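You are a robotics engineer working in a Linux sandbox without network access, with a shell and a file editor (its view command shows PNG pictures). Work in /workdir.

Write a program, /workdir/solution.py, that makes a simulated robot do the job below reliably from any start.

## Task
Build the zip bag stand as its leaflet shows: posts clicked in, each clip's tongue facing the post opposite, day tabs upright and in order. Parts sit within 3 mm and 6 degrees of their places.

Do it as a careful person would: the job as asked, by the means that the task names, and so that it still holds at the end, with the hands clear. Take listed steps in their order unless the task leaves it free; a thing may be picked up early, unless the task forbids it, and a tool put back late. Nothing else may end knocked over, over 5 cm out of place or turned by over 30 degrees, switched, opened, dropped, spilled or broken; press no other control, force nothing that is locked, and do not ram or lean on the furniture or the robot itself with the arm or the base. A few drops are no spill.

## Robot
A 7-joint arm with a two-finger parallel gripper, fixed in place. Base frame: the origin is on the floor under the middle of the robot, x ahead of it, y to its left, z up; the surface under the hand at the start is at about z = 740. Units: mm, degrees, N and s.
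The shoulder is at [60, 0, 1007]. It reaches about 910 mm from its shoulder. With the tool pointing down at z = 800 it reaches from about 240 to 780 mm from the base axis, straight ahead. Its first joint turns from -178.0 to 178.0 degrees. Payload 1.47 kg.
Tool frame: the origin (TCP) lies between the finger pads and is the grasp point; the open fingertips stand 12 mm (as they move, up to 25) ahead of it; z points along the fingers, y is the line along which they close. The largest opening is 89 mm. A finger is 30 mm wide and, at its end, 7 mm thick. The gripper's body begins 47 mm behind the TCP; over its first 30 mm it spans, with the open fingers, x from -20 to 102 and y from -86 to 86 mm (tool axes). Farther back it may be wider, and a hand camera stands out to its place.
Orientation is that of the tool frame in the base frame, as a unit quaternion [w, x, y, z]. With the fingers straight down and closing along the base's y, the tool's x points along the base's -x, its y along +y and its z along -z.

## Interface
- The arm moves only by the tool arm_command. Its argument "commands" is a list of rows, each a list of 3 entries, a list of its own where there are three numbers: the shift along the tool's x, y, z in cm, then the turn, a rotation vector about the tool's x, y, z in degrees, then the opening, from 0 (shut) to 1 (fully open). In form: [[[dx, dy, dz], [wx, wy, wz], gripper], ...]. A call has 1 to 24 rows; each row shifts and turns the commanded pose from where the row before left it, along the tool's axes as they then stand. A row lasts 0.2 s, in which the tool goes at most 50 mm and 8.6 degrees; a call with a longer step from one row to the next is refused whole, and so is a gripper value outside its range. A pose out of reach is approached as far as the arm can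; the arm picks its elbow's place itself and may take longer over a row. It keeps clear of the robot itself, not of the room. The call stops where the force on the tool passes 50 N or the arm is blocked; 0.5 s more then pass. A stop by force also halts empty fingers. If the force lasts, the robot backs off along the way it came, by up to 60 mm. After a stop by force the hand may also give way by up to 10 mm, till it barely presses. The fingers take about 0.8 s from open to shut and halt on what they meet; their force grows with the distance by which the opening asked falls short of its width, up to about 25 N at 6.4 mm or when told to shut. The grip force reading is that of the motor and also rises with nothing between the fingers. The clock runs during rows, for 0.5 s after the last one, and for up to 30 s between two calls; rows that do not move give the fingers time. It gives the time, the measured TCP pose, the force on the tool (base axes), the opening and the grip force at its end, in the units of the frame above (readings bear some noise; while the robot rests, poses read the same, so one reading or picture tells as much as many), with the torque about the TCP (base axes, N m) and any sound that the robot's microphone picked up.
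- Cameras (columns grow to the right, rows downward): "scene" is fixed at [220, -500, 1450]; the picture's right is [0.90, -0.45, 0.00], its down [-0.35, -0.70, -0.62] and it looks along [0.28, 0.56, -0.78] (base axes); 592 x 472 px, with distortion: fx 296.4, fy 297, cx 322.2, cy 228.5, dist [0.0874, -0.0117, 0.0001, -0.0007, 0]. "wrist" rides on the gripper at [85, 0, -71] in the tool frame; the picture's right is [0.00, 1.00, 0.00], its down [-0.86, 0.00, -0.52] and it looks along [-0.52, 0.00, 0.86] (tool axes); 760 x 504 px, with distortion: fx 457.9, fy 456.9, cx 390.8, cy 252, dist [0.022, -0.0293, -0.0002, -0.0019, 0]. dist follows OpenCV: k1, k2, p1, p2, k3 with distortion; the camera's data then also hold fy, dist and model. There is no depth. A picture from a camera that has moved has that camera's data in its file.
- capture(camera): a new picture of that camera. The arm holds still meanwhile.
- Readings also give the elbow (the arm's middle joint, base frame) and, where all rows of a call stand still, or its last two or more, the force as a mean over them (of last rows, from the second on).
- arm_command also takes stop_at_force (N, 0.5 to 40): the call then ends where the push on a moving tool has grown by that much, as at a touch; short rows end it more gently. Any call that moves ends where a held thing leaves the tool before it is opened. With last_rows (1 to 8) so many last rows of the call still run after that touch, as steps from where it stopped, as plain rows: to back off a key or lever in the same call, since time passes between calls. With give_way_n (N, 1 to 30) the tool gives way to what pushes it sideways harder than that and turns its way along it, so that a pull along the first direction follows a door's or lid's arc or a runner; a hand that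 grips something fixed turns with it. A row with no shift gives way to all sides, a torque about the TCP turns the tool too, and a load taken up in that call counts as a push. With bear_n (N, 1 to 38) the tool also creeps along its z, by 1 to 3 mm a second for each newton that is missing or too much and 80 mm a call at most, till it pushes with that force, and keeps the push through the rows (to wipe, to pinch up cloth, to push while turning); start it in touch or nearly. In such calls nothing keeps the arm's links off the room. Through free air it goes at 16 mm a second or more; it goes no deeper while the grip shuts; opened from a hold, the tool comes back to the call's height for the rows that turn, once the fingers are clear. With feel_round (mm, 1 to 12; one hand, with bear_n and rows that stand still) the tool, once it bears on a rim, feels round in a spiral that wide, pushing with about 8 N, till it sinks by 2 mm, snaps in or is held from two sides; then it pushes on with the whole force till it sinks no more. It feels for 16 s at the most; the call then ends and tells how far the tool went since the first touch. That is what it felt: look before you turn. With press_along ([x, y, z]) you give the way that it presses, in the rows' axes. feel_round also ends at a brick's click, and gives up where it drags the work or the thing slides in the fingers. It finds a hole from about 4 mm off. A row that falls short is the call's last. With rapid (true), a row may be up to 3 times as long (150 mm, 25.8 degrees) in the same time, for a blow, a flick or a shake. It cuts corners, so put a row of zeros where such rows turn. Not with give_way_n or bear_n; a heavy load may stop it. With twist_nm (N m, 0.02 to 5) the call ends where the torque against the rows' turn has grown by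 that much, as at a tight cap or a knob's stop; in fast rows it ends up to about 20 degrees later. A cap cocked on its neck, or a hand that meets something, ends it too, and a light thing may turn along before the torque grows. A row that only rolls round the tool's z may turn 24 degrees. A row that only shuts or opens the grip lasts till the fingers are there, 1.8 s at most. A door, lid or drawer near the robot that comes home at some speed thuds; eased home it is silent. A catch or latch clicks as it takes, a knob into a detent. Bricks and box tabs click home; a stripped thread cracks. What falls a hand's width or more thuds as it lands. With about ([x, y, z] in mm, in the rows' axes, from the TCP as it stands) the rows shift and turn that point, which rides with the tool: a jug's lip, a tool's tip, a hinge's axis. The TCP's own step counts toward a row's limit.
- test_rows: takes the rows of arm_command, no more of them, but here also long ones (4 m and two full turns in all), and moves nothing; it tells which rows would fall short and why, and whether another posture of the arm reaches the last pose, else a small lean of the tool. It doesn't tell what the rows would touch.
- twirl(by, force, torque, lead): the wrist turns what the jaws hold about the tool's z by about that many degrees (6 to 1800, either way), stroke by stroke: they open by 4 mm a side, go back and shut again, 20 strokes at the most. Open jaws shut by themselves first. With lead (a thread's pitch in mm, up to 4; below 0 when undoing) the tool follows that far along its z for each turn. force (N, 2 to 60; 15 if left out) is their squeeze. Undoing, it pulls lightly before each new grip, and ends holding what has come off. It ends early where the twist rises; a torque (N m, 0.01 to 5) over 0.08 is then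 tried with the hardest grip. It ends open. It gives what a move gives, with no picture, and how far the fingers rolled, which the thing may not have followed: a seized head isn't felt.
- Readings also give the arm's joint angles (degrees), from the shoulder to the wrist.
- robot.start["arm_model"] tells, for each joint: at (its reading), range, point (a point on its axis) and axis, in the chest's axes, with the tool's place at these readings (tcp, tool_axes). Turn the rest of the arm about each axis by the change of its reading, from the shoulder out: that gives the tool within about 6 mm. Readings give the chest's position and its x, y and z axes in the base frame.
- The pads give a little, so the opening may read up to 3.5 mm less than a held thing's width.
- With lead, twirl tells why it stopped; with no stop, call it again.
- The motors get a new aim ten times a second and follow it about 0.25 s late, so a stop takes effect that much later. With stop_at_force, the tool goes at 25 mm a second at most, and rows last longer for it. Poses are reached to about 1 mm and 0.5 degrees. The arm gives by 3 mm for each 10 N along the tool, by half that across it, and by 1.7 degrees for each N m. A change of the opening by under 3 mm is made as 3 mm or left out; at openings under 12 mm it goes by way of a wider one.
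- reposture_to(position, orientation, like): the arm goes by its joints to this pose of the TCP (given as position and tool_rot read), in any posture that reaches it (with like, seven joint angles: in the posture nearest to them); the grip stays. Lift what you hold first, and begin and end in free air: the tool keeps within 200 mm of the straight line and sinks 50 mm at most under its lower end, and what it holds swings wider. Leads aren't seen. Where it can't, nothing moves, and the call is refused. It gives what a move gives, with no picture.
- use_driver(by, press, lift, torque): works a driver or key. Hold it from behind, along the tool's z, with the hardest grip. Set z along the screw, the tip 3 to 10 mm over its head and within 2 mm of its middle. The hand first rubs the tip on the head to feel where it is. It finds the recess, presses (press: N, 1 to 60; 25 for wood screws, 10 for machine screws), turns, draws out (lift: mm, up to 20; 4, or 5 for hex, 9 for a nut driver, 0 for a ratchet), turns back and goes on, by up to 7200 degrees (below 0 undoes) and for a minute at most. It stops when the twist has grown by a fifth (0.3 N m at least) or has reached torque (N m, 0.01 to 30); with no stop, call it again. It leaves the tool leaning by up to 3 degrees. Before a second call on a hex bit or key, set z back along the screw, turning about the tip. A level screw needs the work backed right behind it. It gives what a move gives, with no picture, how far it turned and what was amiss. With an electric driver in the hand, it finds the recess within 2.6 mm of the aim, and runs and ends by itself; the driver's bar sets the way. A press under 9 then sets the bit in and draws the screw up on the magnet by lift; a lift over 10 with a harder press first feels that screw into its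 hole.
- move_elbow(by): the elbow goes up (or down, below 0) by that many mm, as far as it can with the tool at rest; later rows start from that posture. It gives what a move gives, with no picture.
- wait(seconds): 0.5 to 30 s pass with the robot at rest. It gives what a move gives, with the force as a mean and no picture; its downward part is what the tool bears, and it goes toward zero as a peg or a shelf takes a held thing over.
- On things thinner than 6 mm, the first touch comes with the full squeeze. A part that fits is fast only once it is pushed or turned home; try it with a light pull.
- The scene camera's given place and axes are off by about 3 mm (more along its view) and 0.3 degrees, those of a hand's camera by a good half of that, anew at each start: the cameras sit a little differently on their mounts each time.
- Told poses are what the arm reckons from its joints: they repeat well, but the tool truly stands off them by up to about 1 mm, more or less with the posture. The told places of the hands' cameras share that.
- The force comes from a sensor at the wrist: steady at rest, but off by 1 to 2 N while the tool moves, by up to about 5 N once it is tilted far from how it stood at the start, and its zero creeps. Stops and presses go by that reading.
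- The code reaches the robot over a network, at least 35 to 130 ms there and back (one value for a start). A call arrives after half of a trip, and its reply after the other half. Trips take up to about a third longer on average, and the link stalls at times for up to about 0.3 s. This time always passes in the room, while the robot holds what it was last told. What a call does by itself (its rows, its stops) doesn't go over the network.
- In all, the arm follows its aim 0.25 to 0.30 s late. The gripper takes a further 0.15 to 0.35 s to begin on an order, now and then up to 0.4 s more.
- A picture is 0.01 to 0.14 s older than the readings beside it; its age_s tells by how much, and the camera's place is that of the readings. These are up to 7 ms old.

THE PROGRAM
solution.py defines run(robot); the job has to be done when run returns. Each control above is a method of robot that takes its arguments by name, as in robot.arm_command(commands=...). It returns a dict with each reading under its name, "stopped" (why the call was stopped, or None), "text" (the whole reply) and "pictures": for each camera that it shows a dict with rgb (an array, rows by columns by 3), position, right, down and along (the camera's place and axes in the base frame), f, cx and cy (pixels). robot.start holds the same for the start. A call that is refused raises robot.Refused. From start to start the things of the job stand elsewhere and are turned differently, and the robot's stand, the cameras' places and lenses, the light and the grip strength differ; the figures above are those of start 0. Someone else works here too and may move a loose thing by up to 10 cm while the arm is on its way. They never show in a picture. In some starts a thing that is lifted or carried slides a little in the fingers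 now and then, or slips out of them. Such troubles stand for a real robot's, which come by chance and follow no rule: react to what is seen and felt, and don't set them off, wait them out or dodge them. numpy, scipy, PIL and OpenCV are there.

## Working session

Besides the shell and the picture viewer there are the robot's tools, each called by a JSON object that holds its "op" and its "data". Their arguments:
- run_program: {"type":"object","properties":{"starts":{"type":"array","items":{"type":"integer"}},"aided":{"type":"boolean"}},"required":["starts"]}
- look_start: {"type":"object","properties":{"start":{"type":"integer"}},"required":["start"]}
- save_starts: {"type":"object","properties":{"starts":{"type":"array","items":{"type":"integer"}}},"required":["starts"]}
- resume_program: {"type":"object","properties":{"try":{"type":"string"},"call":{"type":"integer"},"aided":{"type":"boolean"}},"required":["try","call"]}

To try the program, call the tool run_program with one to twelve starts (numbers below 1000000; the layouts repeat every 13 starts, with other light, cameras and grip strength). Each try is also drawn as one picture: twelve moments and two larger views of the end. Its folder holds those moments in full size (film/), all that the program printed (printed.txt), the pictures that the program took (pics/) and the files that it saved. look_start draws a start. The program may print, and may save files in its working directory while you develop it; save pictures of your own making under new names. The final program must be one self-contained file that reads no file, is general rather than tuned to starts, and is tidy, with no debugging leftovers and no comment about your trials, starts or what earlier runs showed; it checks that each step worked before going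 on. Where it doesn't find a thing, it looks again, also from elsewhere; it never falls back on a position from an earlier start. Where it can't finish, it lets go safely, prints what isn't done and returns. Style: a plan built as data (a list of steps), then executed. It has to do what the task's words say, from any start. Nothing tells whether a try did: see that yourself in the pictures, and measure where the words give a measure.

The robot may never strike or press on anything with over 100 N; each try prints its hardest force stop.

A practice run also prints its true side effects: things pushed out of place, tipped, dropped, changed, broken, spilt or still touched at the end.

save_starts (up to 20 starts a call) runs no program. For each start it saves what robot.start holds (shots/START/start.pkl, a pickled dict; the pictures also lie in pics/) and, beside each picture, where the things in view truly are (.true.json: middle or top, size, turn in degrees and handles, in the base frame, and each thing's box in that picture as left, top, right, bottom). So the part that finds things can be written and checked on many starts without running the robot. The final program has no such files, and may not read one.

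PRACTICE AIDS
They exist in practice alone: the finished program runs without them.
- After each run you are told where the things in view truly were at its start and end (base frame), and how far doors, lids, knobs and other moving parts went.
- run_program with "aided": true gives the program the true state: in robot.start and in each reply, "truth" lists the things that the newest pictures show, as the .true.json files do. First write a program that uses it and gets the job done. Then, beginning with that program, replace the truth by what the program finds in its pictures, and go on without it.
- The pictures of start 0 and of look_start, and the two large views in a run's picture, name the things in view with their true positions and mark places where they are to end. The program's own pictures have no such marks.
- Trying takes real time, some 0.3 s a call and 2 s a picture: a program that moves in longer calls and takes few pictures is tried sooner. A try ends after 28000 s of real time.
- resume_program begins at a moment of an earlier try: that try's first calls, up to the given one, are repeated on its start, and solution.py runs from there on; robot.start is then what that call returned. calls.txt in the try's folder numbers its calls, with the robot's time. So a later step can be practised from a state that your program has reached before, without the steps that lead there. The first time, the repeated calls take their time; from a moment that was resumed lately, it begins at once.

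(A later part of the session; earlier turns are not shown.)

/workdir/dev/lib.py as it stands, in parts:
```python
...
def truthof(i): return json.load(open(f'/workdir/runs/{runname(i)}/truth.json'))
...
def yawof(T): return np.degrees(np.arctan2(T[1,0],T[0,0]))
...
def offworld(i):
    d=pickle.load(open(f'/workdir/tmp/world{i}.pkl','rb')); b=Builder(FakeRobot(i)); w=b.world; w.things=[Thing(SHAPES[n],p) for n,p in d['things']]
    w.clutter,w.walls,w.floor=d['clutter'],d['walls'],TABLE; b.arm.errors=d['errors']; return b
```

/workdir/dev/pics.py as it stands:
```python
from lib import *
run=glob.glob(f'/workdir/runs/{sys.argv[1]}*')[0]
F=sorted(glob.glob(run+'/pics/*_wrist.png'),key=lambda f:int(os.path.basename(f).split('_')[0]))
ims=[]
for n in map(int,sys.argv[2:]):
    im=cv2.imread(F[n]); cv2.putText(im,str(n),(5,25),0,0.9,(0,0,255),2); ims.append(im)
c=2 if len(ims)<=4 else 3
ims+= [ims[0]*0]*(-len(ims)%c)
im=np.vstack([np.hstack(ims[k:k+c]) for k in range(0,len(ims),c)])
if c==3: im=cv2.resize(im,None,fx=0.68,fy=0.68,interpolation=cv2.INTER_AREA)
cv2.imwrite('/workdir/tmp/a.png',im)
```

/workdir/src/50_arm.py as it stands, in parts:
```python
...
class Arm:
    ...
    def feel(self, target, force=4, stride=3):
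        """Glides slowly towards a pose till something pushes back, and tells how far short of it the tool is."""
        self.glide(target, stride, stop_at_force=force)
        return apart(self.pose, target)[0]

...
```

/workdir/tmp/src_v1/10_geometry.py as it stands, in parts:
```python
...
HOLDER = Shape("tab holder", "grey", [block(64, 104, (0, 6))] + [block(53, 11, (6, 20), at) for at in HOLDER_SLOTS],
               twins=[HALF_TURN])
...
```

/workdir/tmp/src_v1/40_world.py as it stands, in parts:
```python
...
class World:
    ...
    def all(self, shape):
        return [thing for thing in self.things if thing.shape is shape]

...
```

View /workdir/runs/012_start0/film.png

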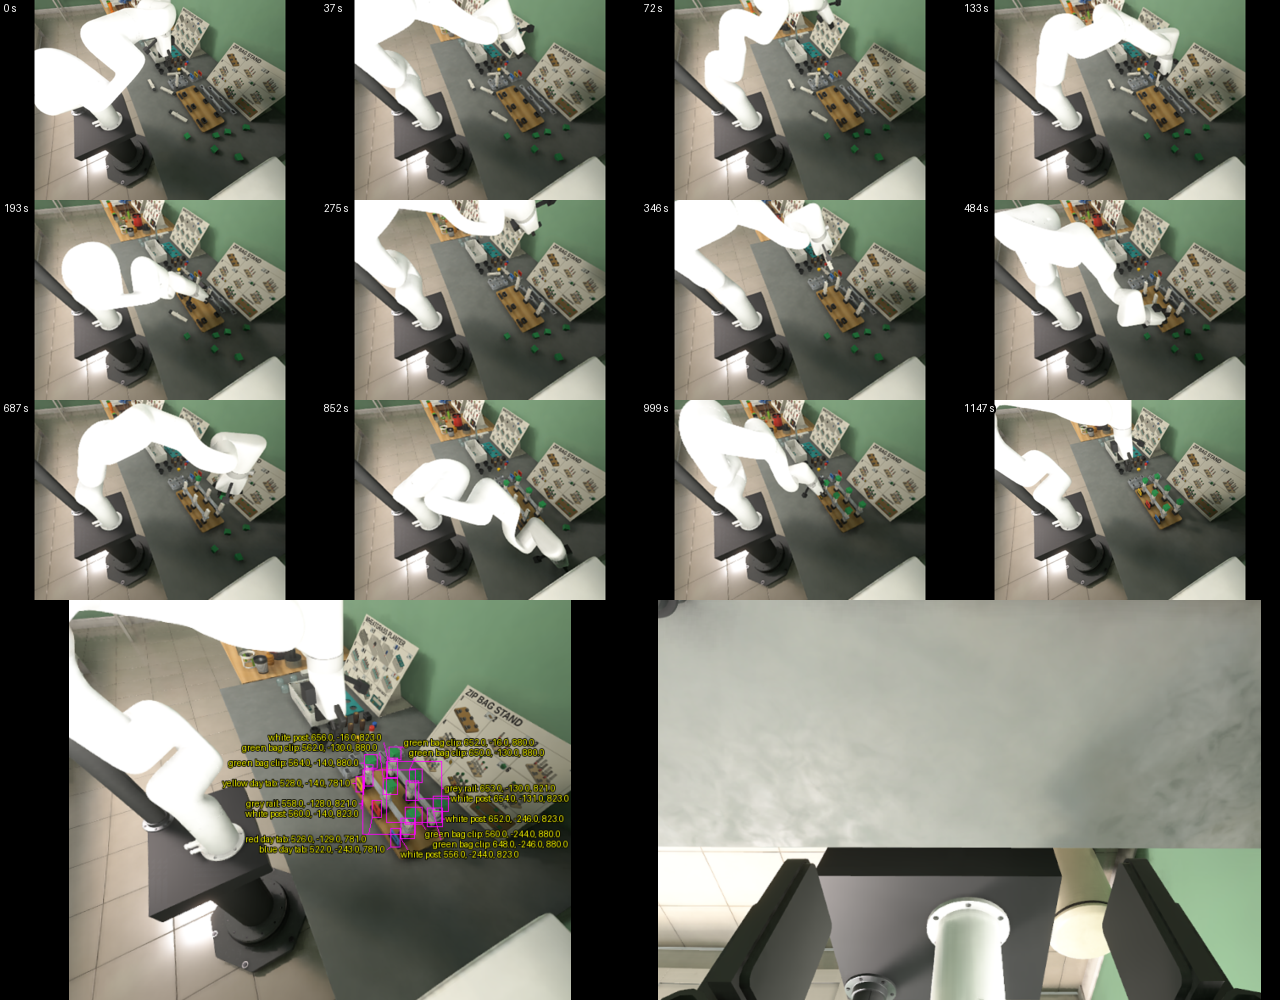

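```bash
cd /workdir && awk '/======== MON/{p=1} p' runs/012_start0/log.txt | sed -e 's/stopped in row//; s/the force on the tool changed.*by//; s/stop_at_force//; s/  */ /g' | cut -c1-150 | awk '{$1="";print}' | tail -62; ls runs/012_start0/pics/*wrist.png | wc -l; python3 dev/pics.py 012 119 120 123 124 125 126 127 128 129
```

```text
 c533 is_seated -> MON tab True sup 0.91 d[2.07, 0.42, 0.56] r[-0.1, 1.1, 0.1]
 c533 do ======== TUE tab cpu 66 rss 351
 c533 choose -> direct at [774. 95. 769.] cost 3.1 tilt 31/30 open 59/45
 c533 pick
 c534 grip -> 59.0: 58.8 F[ 0.7 -0.4 0.7]
 c538 recognise -> pic 117 TUE tab sup 0.84 d[-0.66, -0.27, -0.04] r[-0.0, -0.0, 0.3]
 c540 glide -> short [ 0.4 -0.7 0.5] F[ 0.6 -0.4 0.8] w58.8 {'': 4}
 c541 glide -> short [ 0.1 -0.6 -0.1] F[ 0.6 -0.5 0.9] w58.8 {'': 4}
 c542 grip -> 0.0: 44.7 F[ 0.6 -0.5 3. ]
 c542 lift
 c543 glide -> short [-0.1 -0. 0.3] F[ 0.6 -0.5 0.7] w44.7 {'': 10}
 c544 measure_grip -> pic 118 sup 0.90 d[-1.12, 0.28, 0.63] r[0.0, -0.2, -0.0]
 c544 seat
 c544 line_up
 c549 glide -> short [-0.5 -0.3 -0.2] F[ 0.7 -0.6 0.8] w44.7 {'': 4}
 c550 view -> sag d[0.99, 0.55, 0.07] r[0.2, 0.0, -0.1]
 c550 measure_grip -> pic 119 sup 0.85 d[-0.17, -0.0, 0.02] r[0.0, 0.8, 0.0]
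 c550 locate_base -> sup 0.83 d[-0.06, -0.01, 0.17] r[0.0, 0.0, -0.0]
 c551 OFFSET [-1.7 0.5 0. ]
 c553 glide -> short [-1.2 -0.4 -7.8] F[ 1.4 -0.4 1.4] w44.7 {'': 5} STOP 9:
 c554 feel_round -> d[0.88, 0.09, -10.1] r[-0.1, 0.1, -1.4] F[-0.4 -3.6 9.4] None None | time_s: 1062.1
 c556 glide -> short [ 0.1 -0.3 2.1] F[ 0.6 -4.4 4.5] w44.7 {'': 5}
 c557 glide -> short [ -1.2 0. -20.4] F[ 1.6 -0.7 0.4] w44.7 {'': 24} STOP 10: the force on the tool changed b
 c557 release
 c559 grip -> 54.7: 54.8 F[ 0.5 -0.5 1.1]
 c560 glide -> short [-0.4 -0.1 0.3] F[ 0.8 -0.3 0.9] w54.8 {'': 8}
 c562 glide -> short [ 0.6 -0.2 -0.3] F[ 0.8 -0.6 0.9] w54.8 {'': 8}
 c562 is_seated -> TUE tab True sup 0.91 d[0.2, 0.69, -0.14] r[0.1, 0.4, 0.1]
 c562 do ======== WED tab cpu 68 rss 351
 c562 choose -> direct at [698. 95. 770.] cost 3.0 tilt 15/15 open 59/45
 c562 pick
 c563 grip -> 59.0: 58.8 F[ 0.9 -0.6 1. ]
 c566 recognise -> pic 121 WED tab sup 0.86 d[-0.12, -0.05, -0.03] r[0.0, -0.0, 0.1]
 c568 glide -> short [-1. -0. 0.9] F[-0.1 0. -0.3] w58.8 {'': 4}
 c569 glide -> short [-1. -0. 0.6] F[-0.2 0. -0.3] w58.8 {'': 4}
 c570 grip -> 0.0: 44.7 F[-0.3 0.3 2.2]
 c570 lift
 c571 glide -> short [-0.9 -0.6 0.9] F[ 0. 0.1 -0.3] w44.7 {'': 10}
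 c572 measure_grip -> pic 122 sup 0.90 d[-1.72, 0.16, 0.58] r[0.1, -1.2, -0.1]
 c572 seat
 c572 line_up
 c577 glide -> short [ 0.1 -0.5 -0. ] F[ 0.3 -0.4 0.1] w44.7 {'': 4}
 c578 view -> sag d[0.42, 0.88, -0.29] r[-0.1, -0.1, 0.2]
 c578 measure_grip -> pic 123 sup 0.91 d[-0.27, 0.13, 0.34] r[0.1, 0.6, -0.1]
 c578 locate_base -> sup 0.82 d[0.18, 0.41, 0.2] r[0.0, 0.0, -0.1]
 c579 OFFSET [1.2 1.3 0. ]
 c581 glide -> short [-0.4 0.7 -7.6] F[ 0.2 -0.7 1.5] w44.7 {'': 5} STOP 10: the force on the tool changed b
 c582 feel_round -> d[-0.39, -0.41, -9.9] r[-0.0, 0.1, 0.3] F[ 0.6 -1.3 1. ] 1: it sank and bears again, or is held from two sides; the commande
 c584 glide -> short [-0.1 -0. 0.1] F[ 0.2 -0.5 0.4] w44.7 {'': 5}
 c585 glide -> short [ -0.7 0.5 -21.3] F[ 0.2 -0.1 1.3] w44.7 {'': 24} STOP 12: the force on the tool changed b
 c585 release
 c587 grip -> 54.7: 54.8 F[ 0.4 -0.4 0.5]
 c588 glide -> short [-0.8 0.3 -0.5] F[ 0.3 -0.4 0.6] w54.8 {'': 8}
 c590 glide -> short [-0.3 0.6 0.5] F[ 0.4 -0.2 0.7] w54.8 {'': 8}
 c590 is_seated -> WED tab True sup 0.89 d[1.78, -0.19, -0.55] r[-0.1, 0.5, -0.0]
 c590 inspect
 c591 grip -> 0.0: 28.8 F[ 0.3 -0.3 0.6]
 c592 reposture_to None the held thing left the tool; the commanded pose is now the measured one
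 c598 !! locate_base SETBACK the base is not where it was seen
 c598 withdraw
 c600 grip -> 88.8: 88.8 F[ 0.1 -0.2 0.2]
 c600 END cpu 71 rss 351
128Traceback (most recent call last):
  File "/workdir/dev/pics.py", line 6, in <module>
    im=cv2.imread(F[n]); cv2.putText(im,str(n),(5,25),0,0.9,(0,0,255),2); ims.append(im)
                  ~^^^
IndexError: list index out of range
```

View /workdir/tmp/a.png

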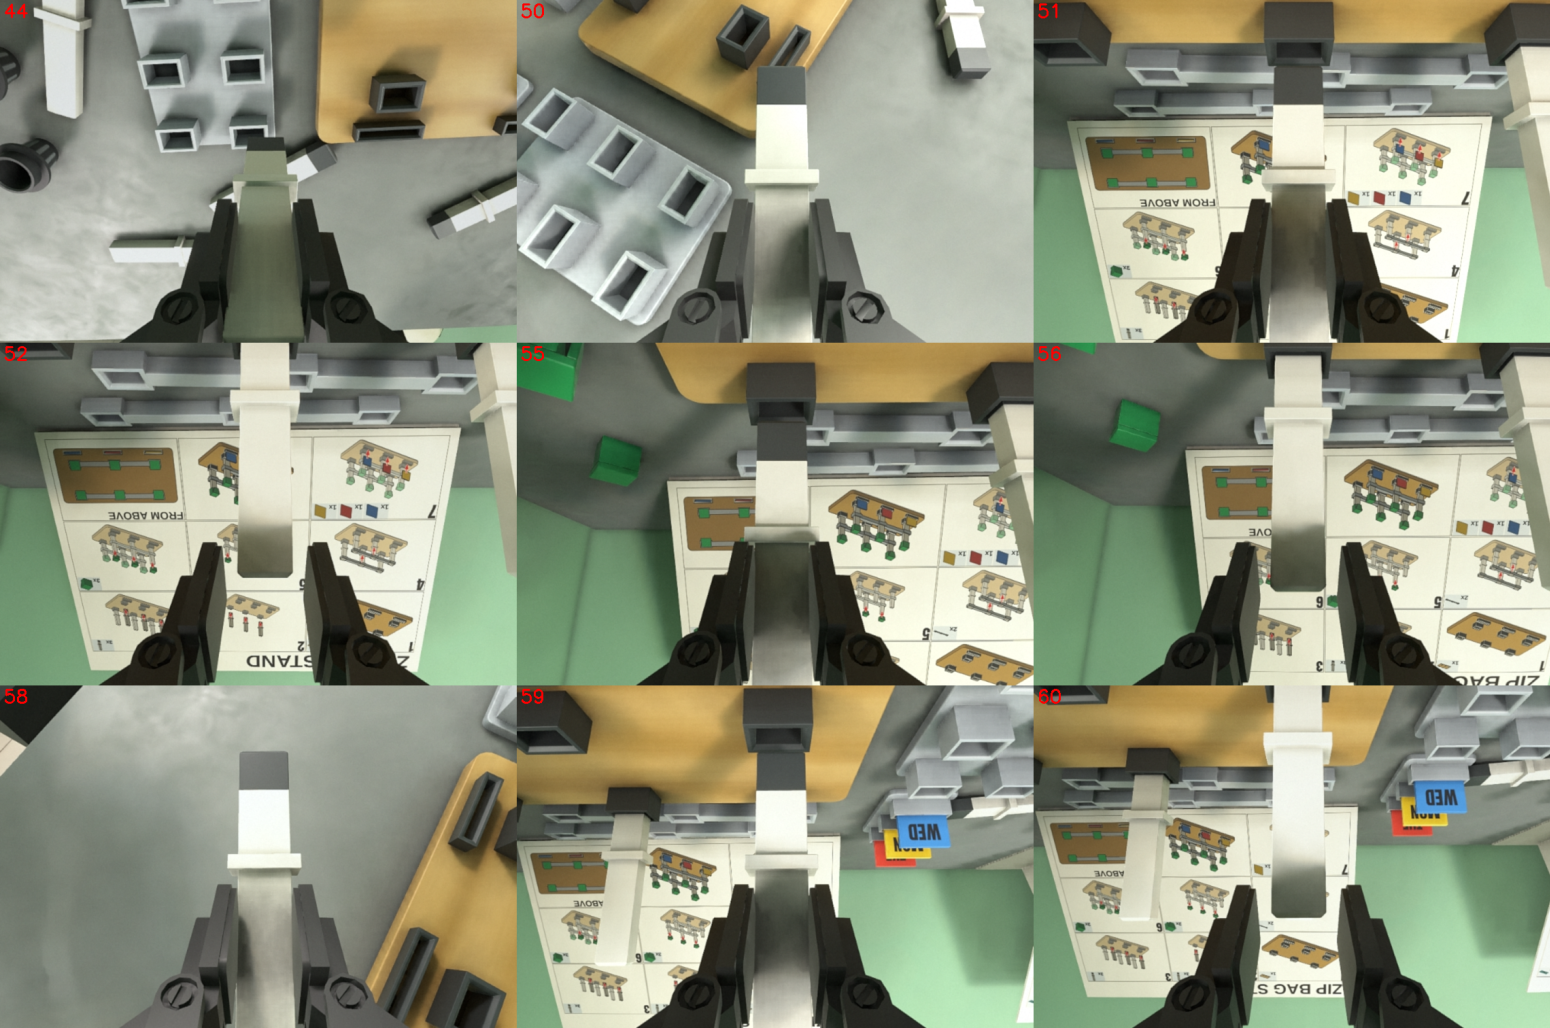

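```bash
cd /workdir && python3 dev/pics.py 012 90 91 119 120 123 124 125 126 127
```

```text
(no output)
```

View /workdir/tmp/a.png

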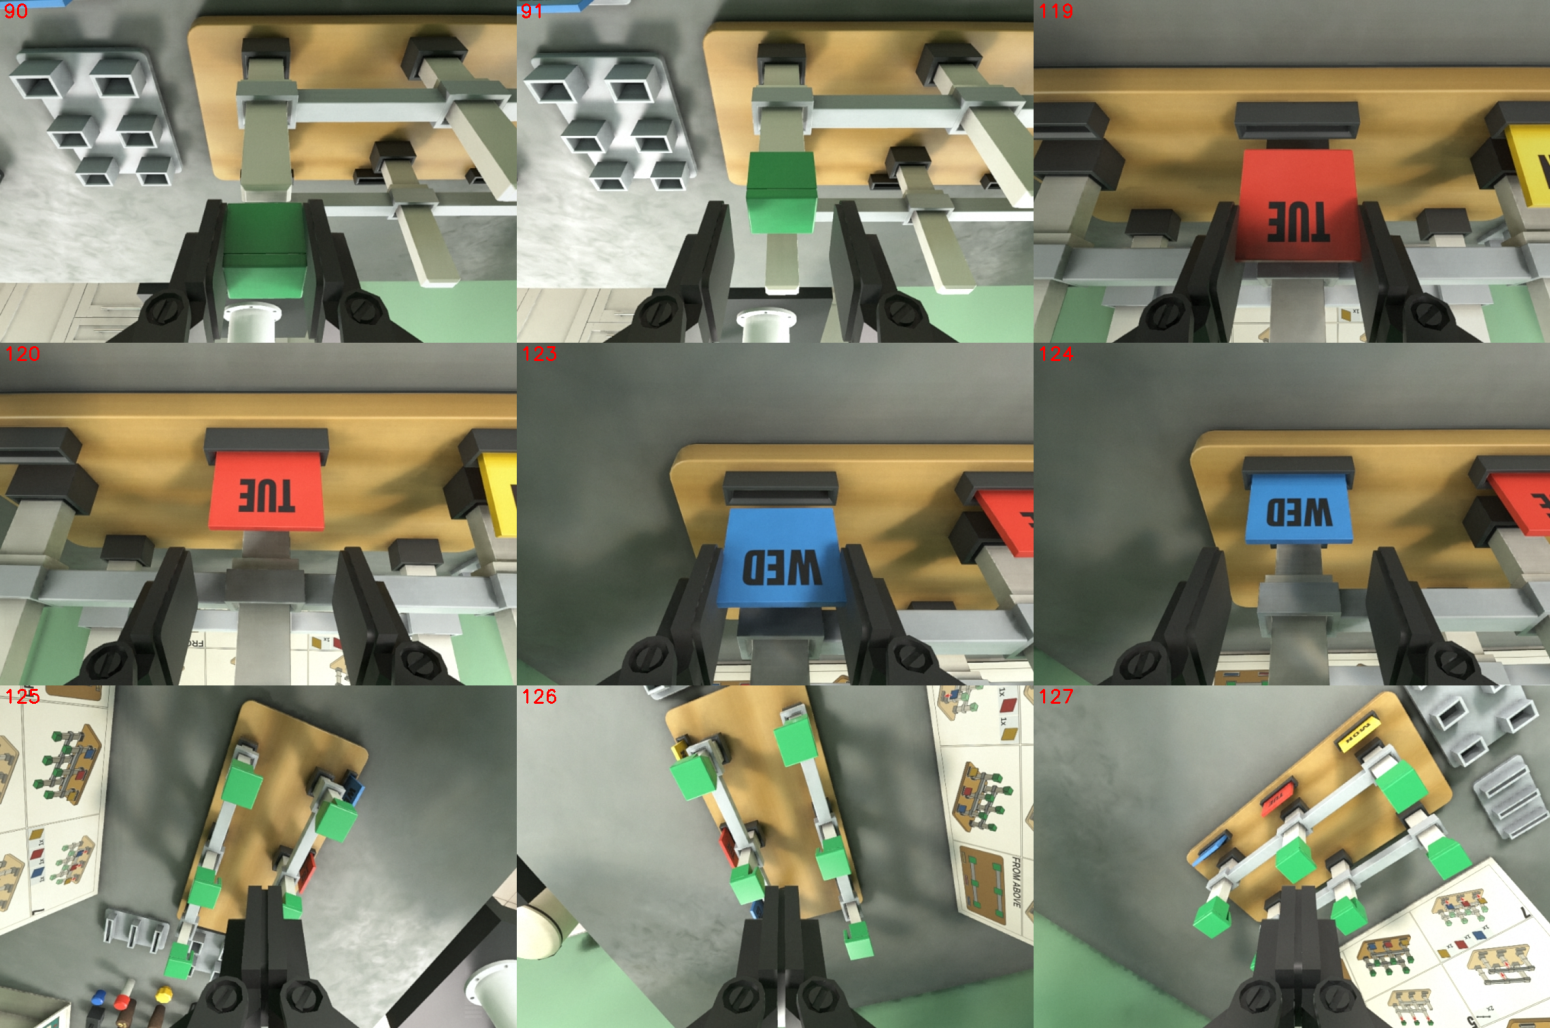

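```bash
cd /workdir && cat > tmp/t.py <<'EOF'
import sys; sys.path.insert(0,'/workdir/dev')
from lib import *
for i in range(13):
    TR=truthof(i); b=offworld(i)
    print(i,[(t['name'].split()[0],t['centre'],t['yaw'],t['tilt']) for t in TR if 'tab' in t['name']],[round(yawof(h.pose)) for h in b.world.all(HOLDER)])
print(TR[0])
EOF
python3 tmp/t.py
```

```text
0 [('yellow', [735.0, 95.0, 769.0], -90.0, 0), ('red', [773.0, 95.0, 769.0], -90.0, 0), ('blue', [697.0, 95.0, 769.0], -90.0, 0)] [90]
1 [('yellow', [725.0, 192.0, 769.0], -92.0, 0), ('red', [763.0, 190.0, 769.0], -92.0, 0), ('blue', [687.0, 193.0, 769.0], -92.0, 0)] [-92]
2 [('yellow', [735.0, -5.0, 769.0], -90.0, 0), ('red', [773.0, -5.0, 769.0], -90.0, 0), ('blue', [697.0, -5.0, 769.0], -90.0, 0)] [-90]
3 [('yellow', [735.0, -5.0, 769.0], -90.0, 0), ('red', [773.0, -5.0, 769.0], -90.0, 0), ('blue', [697.0, -5.0, 769.0], -90.0, 0)] [-90]
4 [('yellow', [735.0, 95.0, 769.0], -90.0, 0), ('red', [773.0, 95.0, 769.0], -90.0, 0), ('blue', [697.0, 95.0, 769.0], -90.0, 0)] [-90]
5 [('yellow', [735.0, 38.0, 769.0], -114.0, 0), ('red', [770.0, 23.0, 769.0], -114.0, 0), ('blue', [700.0, 54.0, 769.0], -114.0, 0)] []
6 [('yellow', [735.0, 95.0, 769.0], -90.0, 0), ('red', [773.0, 95.0, 769.0], -90.0, 0), ('blue', [697.0, 95.0, 769.0], -90.0, 0)] [-90]
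7 [('yellow', [735.0, 195.0, 769.0], -90.0, 0), ('red', [773.0, 195.0, 769.0], -90.0, 0), ('blue', [697.0, 195.0, 769.0], -90.0, 0)] [-90]
8 [('yellow', [742.0, 87.0, 769.0], -90.0, 0), ('red', [780.0, 87.0, 769.0], -90.0, 0), ('blue', [704.0, 87.0, 769.0], -90.0, 0)] [90]
9 [('yellow', [735.0, 95.0, 769.0], -90.0, 0), ('red', [773.0, 95.0, 769.0], -90.0, 0), ('blue', [697.0, 95.0, 769.0], -90.0, 0)] [-90]
10 [('yellow', [718.0, 99.0, 769.0], -85.0, 0), ('red', [756.0, 102.0, 769.0], -85.0, 0), ('blue', [680.0, 95.0, 769.0], -85.0, 0)] [95]
11 [('yellow', [701.0, 129.0, 769.0], -84.0, 0), ('red', [738.0, 133.0, 769.0], -84.0, 0), ('blue', [663.0, 125.0, 769.0], -84.0, 0)] [-84]
12 [('yellow', [785.0, 187.0, 769.0], -71.0, 0), ('red', [821.0, 199.0, 769.0], -71.0, 0), ('blue', [749.0, 174.0, 769.0], -71.0, 0)] [-70]
{'name': 'grey rail', 'centre': [706.0, -244.0, 747.0], 'size': [264.0, 24.0, 14.0], 'yaw': 92.0, 'tilt': 0, 'foot_top_z': [740.0, 754.0]}
```

```bash
cd /workdir; ls -l --time-style=full-iso runs/012_start0/w_back_left_post.pkl runs/012_start0/w_end.pkl runs/012_start0/solution.py runs/012_start0/film.png | awk '{print $7,$9}'; awk '/======== front right post/{p=1} /======== back rail/{p=0} p' runs/012_start0/log.txt | sed -e 's/stopped in row//; s/the force on the tool changed.*by//; s/stop_at_force//; s/  */ /g' | cut -c1-150 | head -42;  python3 dev/pics.py 012 63 66 68 73
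```

```text
00:00:00.000000000 runs/012_start0/film.png
19:12:59.233811783 runs/012_start0/solution.py
19:14:14.711059029 runs/012_start0/w_back_left_post.pkl
19:23:42.297836868 runs/012_start0/w_end.pkl
 371.5 c213 do ======== front right post cpu 35 rss 351
 371.5 c213 choose -> RELAY at [700. 188. 749.] cost 0.6 tilt 3/2 open 36/22
 371.5 c213 pick 
 374.4 c214 grip -> 36.0: 35.9 F[ 0.9 -0.6 1.7]
 378.6 c217 recognise -> pic 63 post sup 0.76 d[-0.1, 0.12, -0.0] r[-0.0, 0.0, 0.0]
 384.8 c219 glide -> short [0.2 1.1 0.9] F[ 0.2 0. -0.1] w35.9 {'': 4} 
 386.4 c220 glide -> short [-0.5 0.7 0. ] F[0.3 0.3 0. ] w35.9 {'': 4} 
 387.6 c221 grip -> 0.0: 22.1 F[0.4 0.2 0.1]
 387.6 c221 lift 
 391.0 c222 glide -> short [-0.2 0.4 -0.2] F[0.3 0.1 0.3] w0.0 {'': 10} STOP 15: the held thing left the tool; t 
 391.0 c222 !! lift SETBACK the post slipped out
 391.0 c222 recover 
 395.1 c224 glide -> short [ 0.5 0.4 -0.7] F[ 0.3 0.1 -0.1] w0.0 {'': 12} 
 395.1 c224 rescan [[539.0, -12.0], [869.0, 318.0]]
 396.0 c225 grip -> 0.0: 0.0 F[0.3 0.2 0. ]
 411.2 c243 rescan -> {}
 411.2 c243 choose -> RELAY at [706. 173. 750.] cost 0.3 tilt 2/2 open 36/22
 411.2 c243 pick 
 415.9 c244 grip -> 36.0: 35.9 F[ 0.8 -0.3 0.9]
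 419.1 c246 recognise -> pic 73 post sup 0.75 d[0.3, -0.22, 0.01] r[-0.0, 0.0, -0.0]
 425.2 c248 glide -> short [0.1 0.5 0.1] F[0.2 0.3 0. ] w35.9 {'': 4} 
 426.8 c249 glide -> short [ 0. 0.8 -0.1] F[0.4 0.3 0. ] w35.9 {'': 4} 
 428.2 c250 grip -> 0.0: 22.1 F[0.5 0.1 0.1]
 428.2 c250 lift 
 431.8 c251 glide -> short [ 0.3 0.5 -0.3] F[ 0.2 0. -0.6] w22.1 {'': 10} 
 431.8 c252 measure_grip -> pic 74 sup 0.79 d[-0.53, 0.02, 0.51] r[0.0, -0.8, 0.1]
 431.8 c252 lay_down 
 442.5 c255 glide -> short [-0.9 0.3 0.6] F[ 0.3 0.1 -0.4] w22.1 {'': 4} 
 444.3 c256 glide -> short [-0.8 0.2 -3. ] F[0.2 0.2 0.2] w22.1 {'': 3} STOP 6: 
 444.3 c256 release 
 446.6 c258 grip -> 32.1: 31.9 F[0.3 0.2 0.1]
 448.6 c259 glide -> short [-0.1 0.5 0.3] F[ 0.4 0. -0.1] w31.9 {'': 8} 
 452.2 c261 glide -> short [-0.7 0.2 0.1] F[ 0.3 0.1 -0.1] w31.9 {'': 8} 
 452.2 c261 recognise -> pic 75 post sup 0.76 d[0.1, 0.34, -0.59] r[0.0, -0.2, 0.0]
 452.2 c261 choose -> direct at [360. 0. 748.] cost 3.0 tilt 32/60 open 36/22
 452.2 c261 pick 
 454.0 c262 grip -> 36.0: 35.9 F[ 0.1 0.1 -0.2]
 458.8 c265 recognise -> pic 76 post sup 0.83 d[2.16, 0.16, -0.01] r[0.0, -0.0, -0.1]
 464.9 c267 glide -> short [1.2 0.2 0.5] F[-0.3 0.8 -0.6] w35.9 {'': 4} 
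 466.8 c268 glide -> short [ 1.8 -0.3 -0.1] F[-0.3 0.8 -0.6] w35.9 {'': 4} 
 468.2 c269 grip -> 0.0: 22.1 F[-0.3 0.8 -0.6]
 468.2 c269 lift 
```

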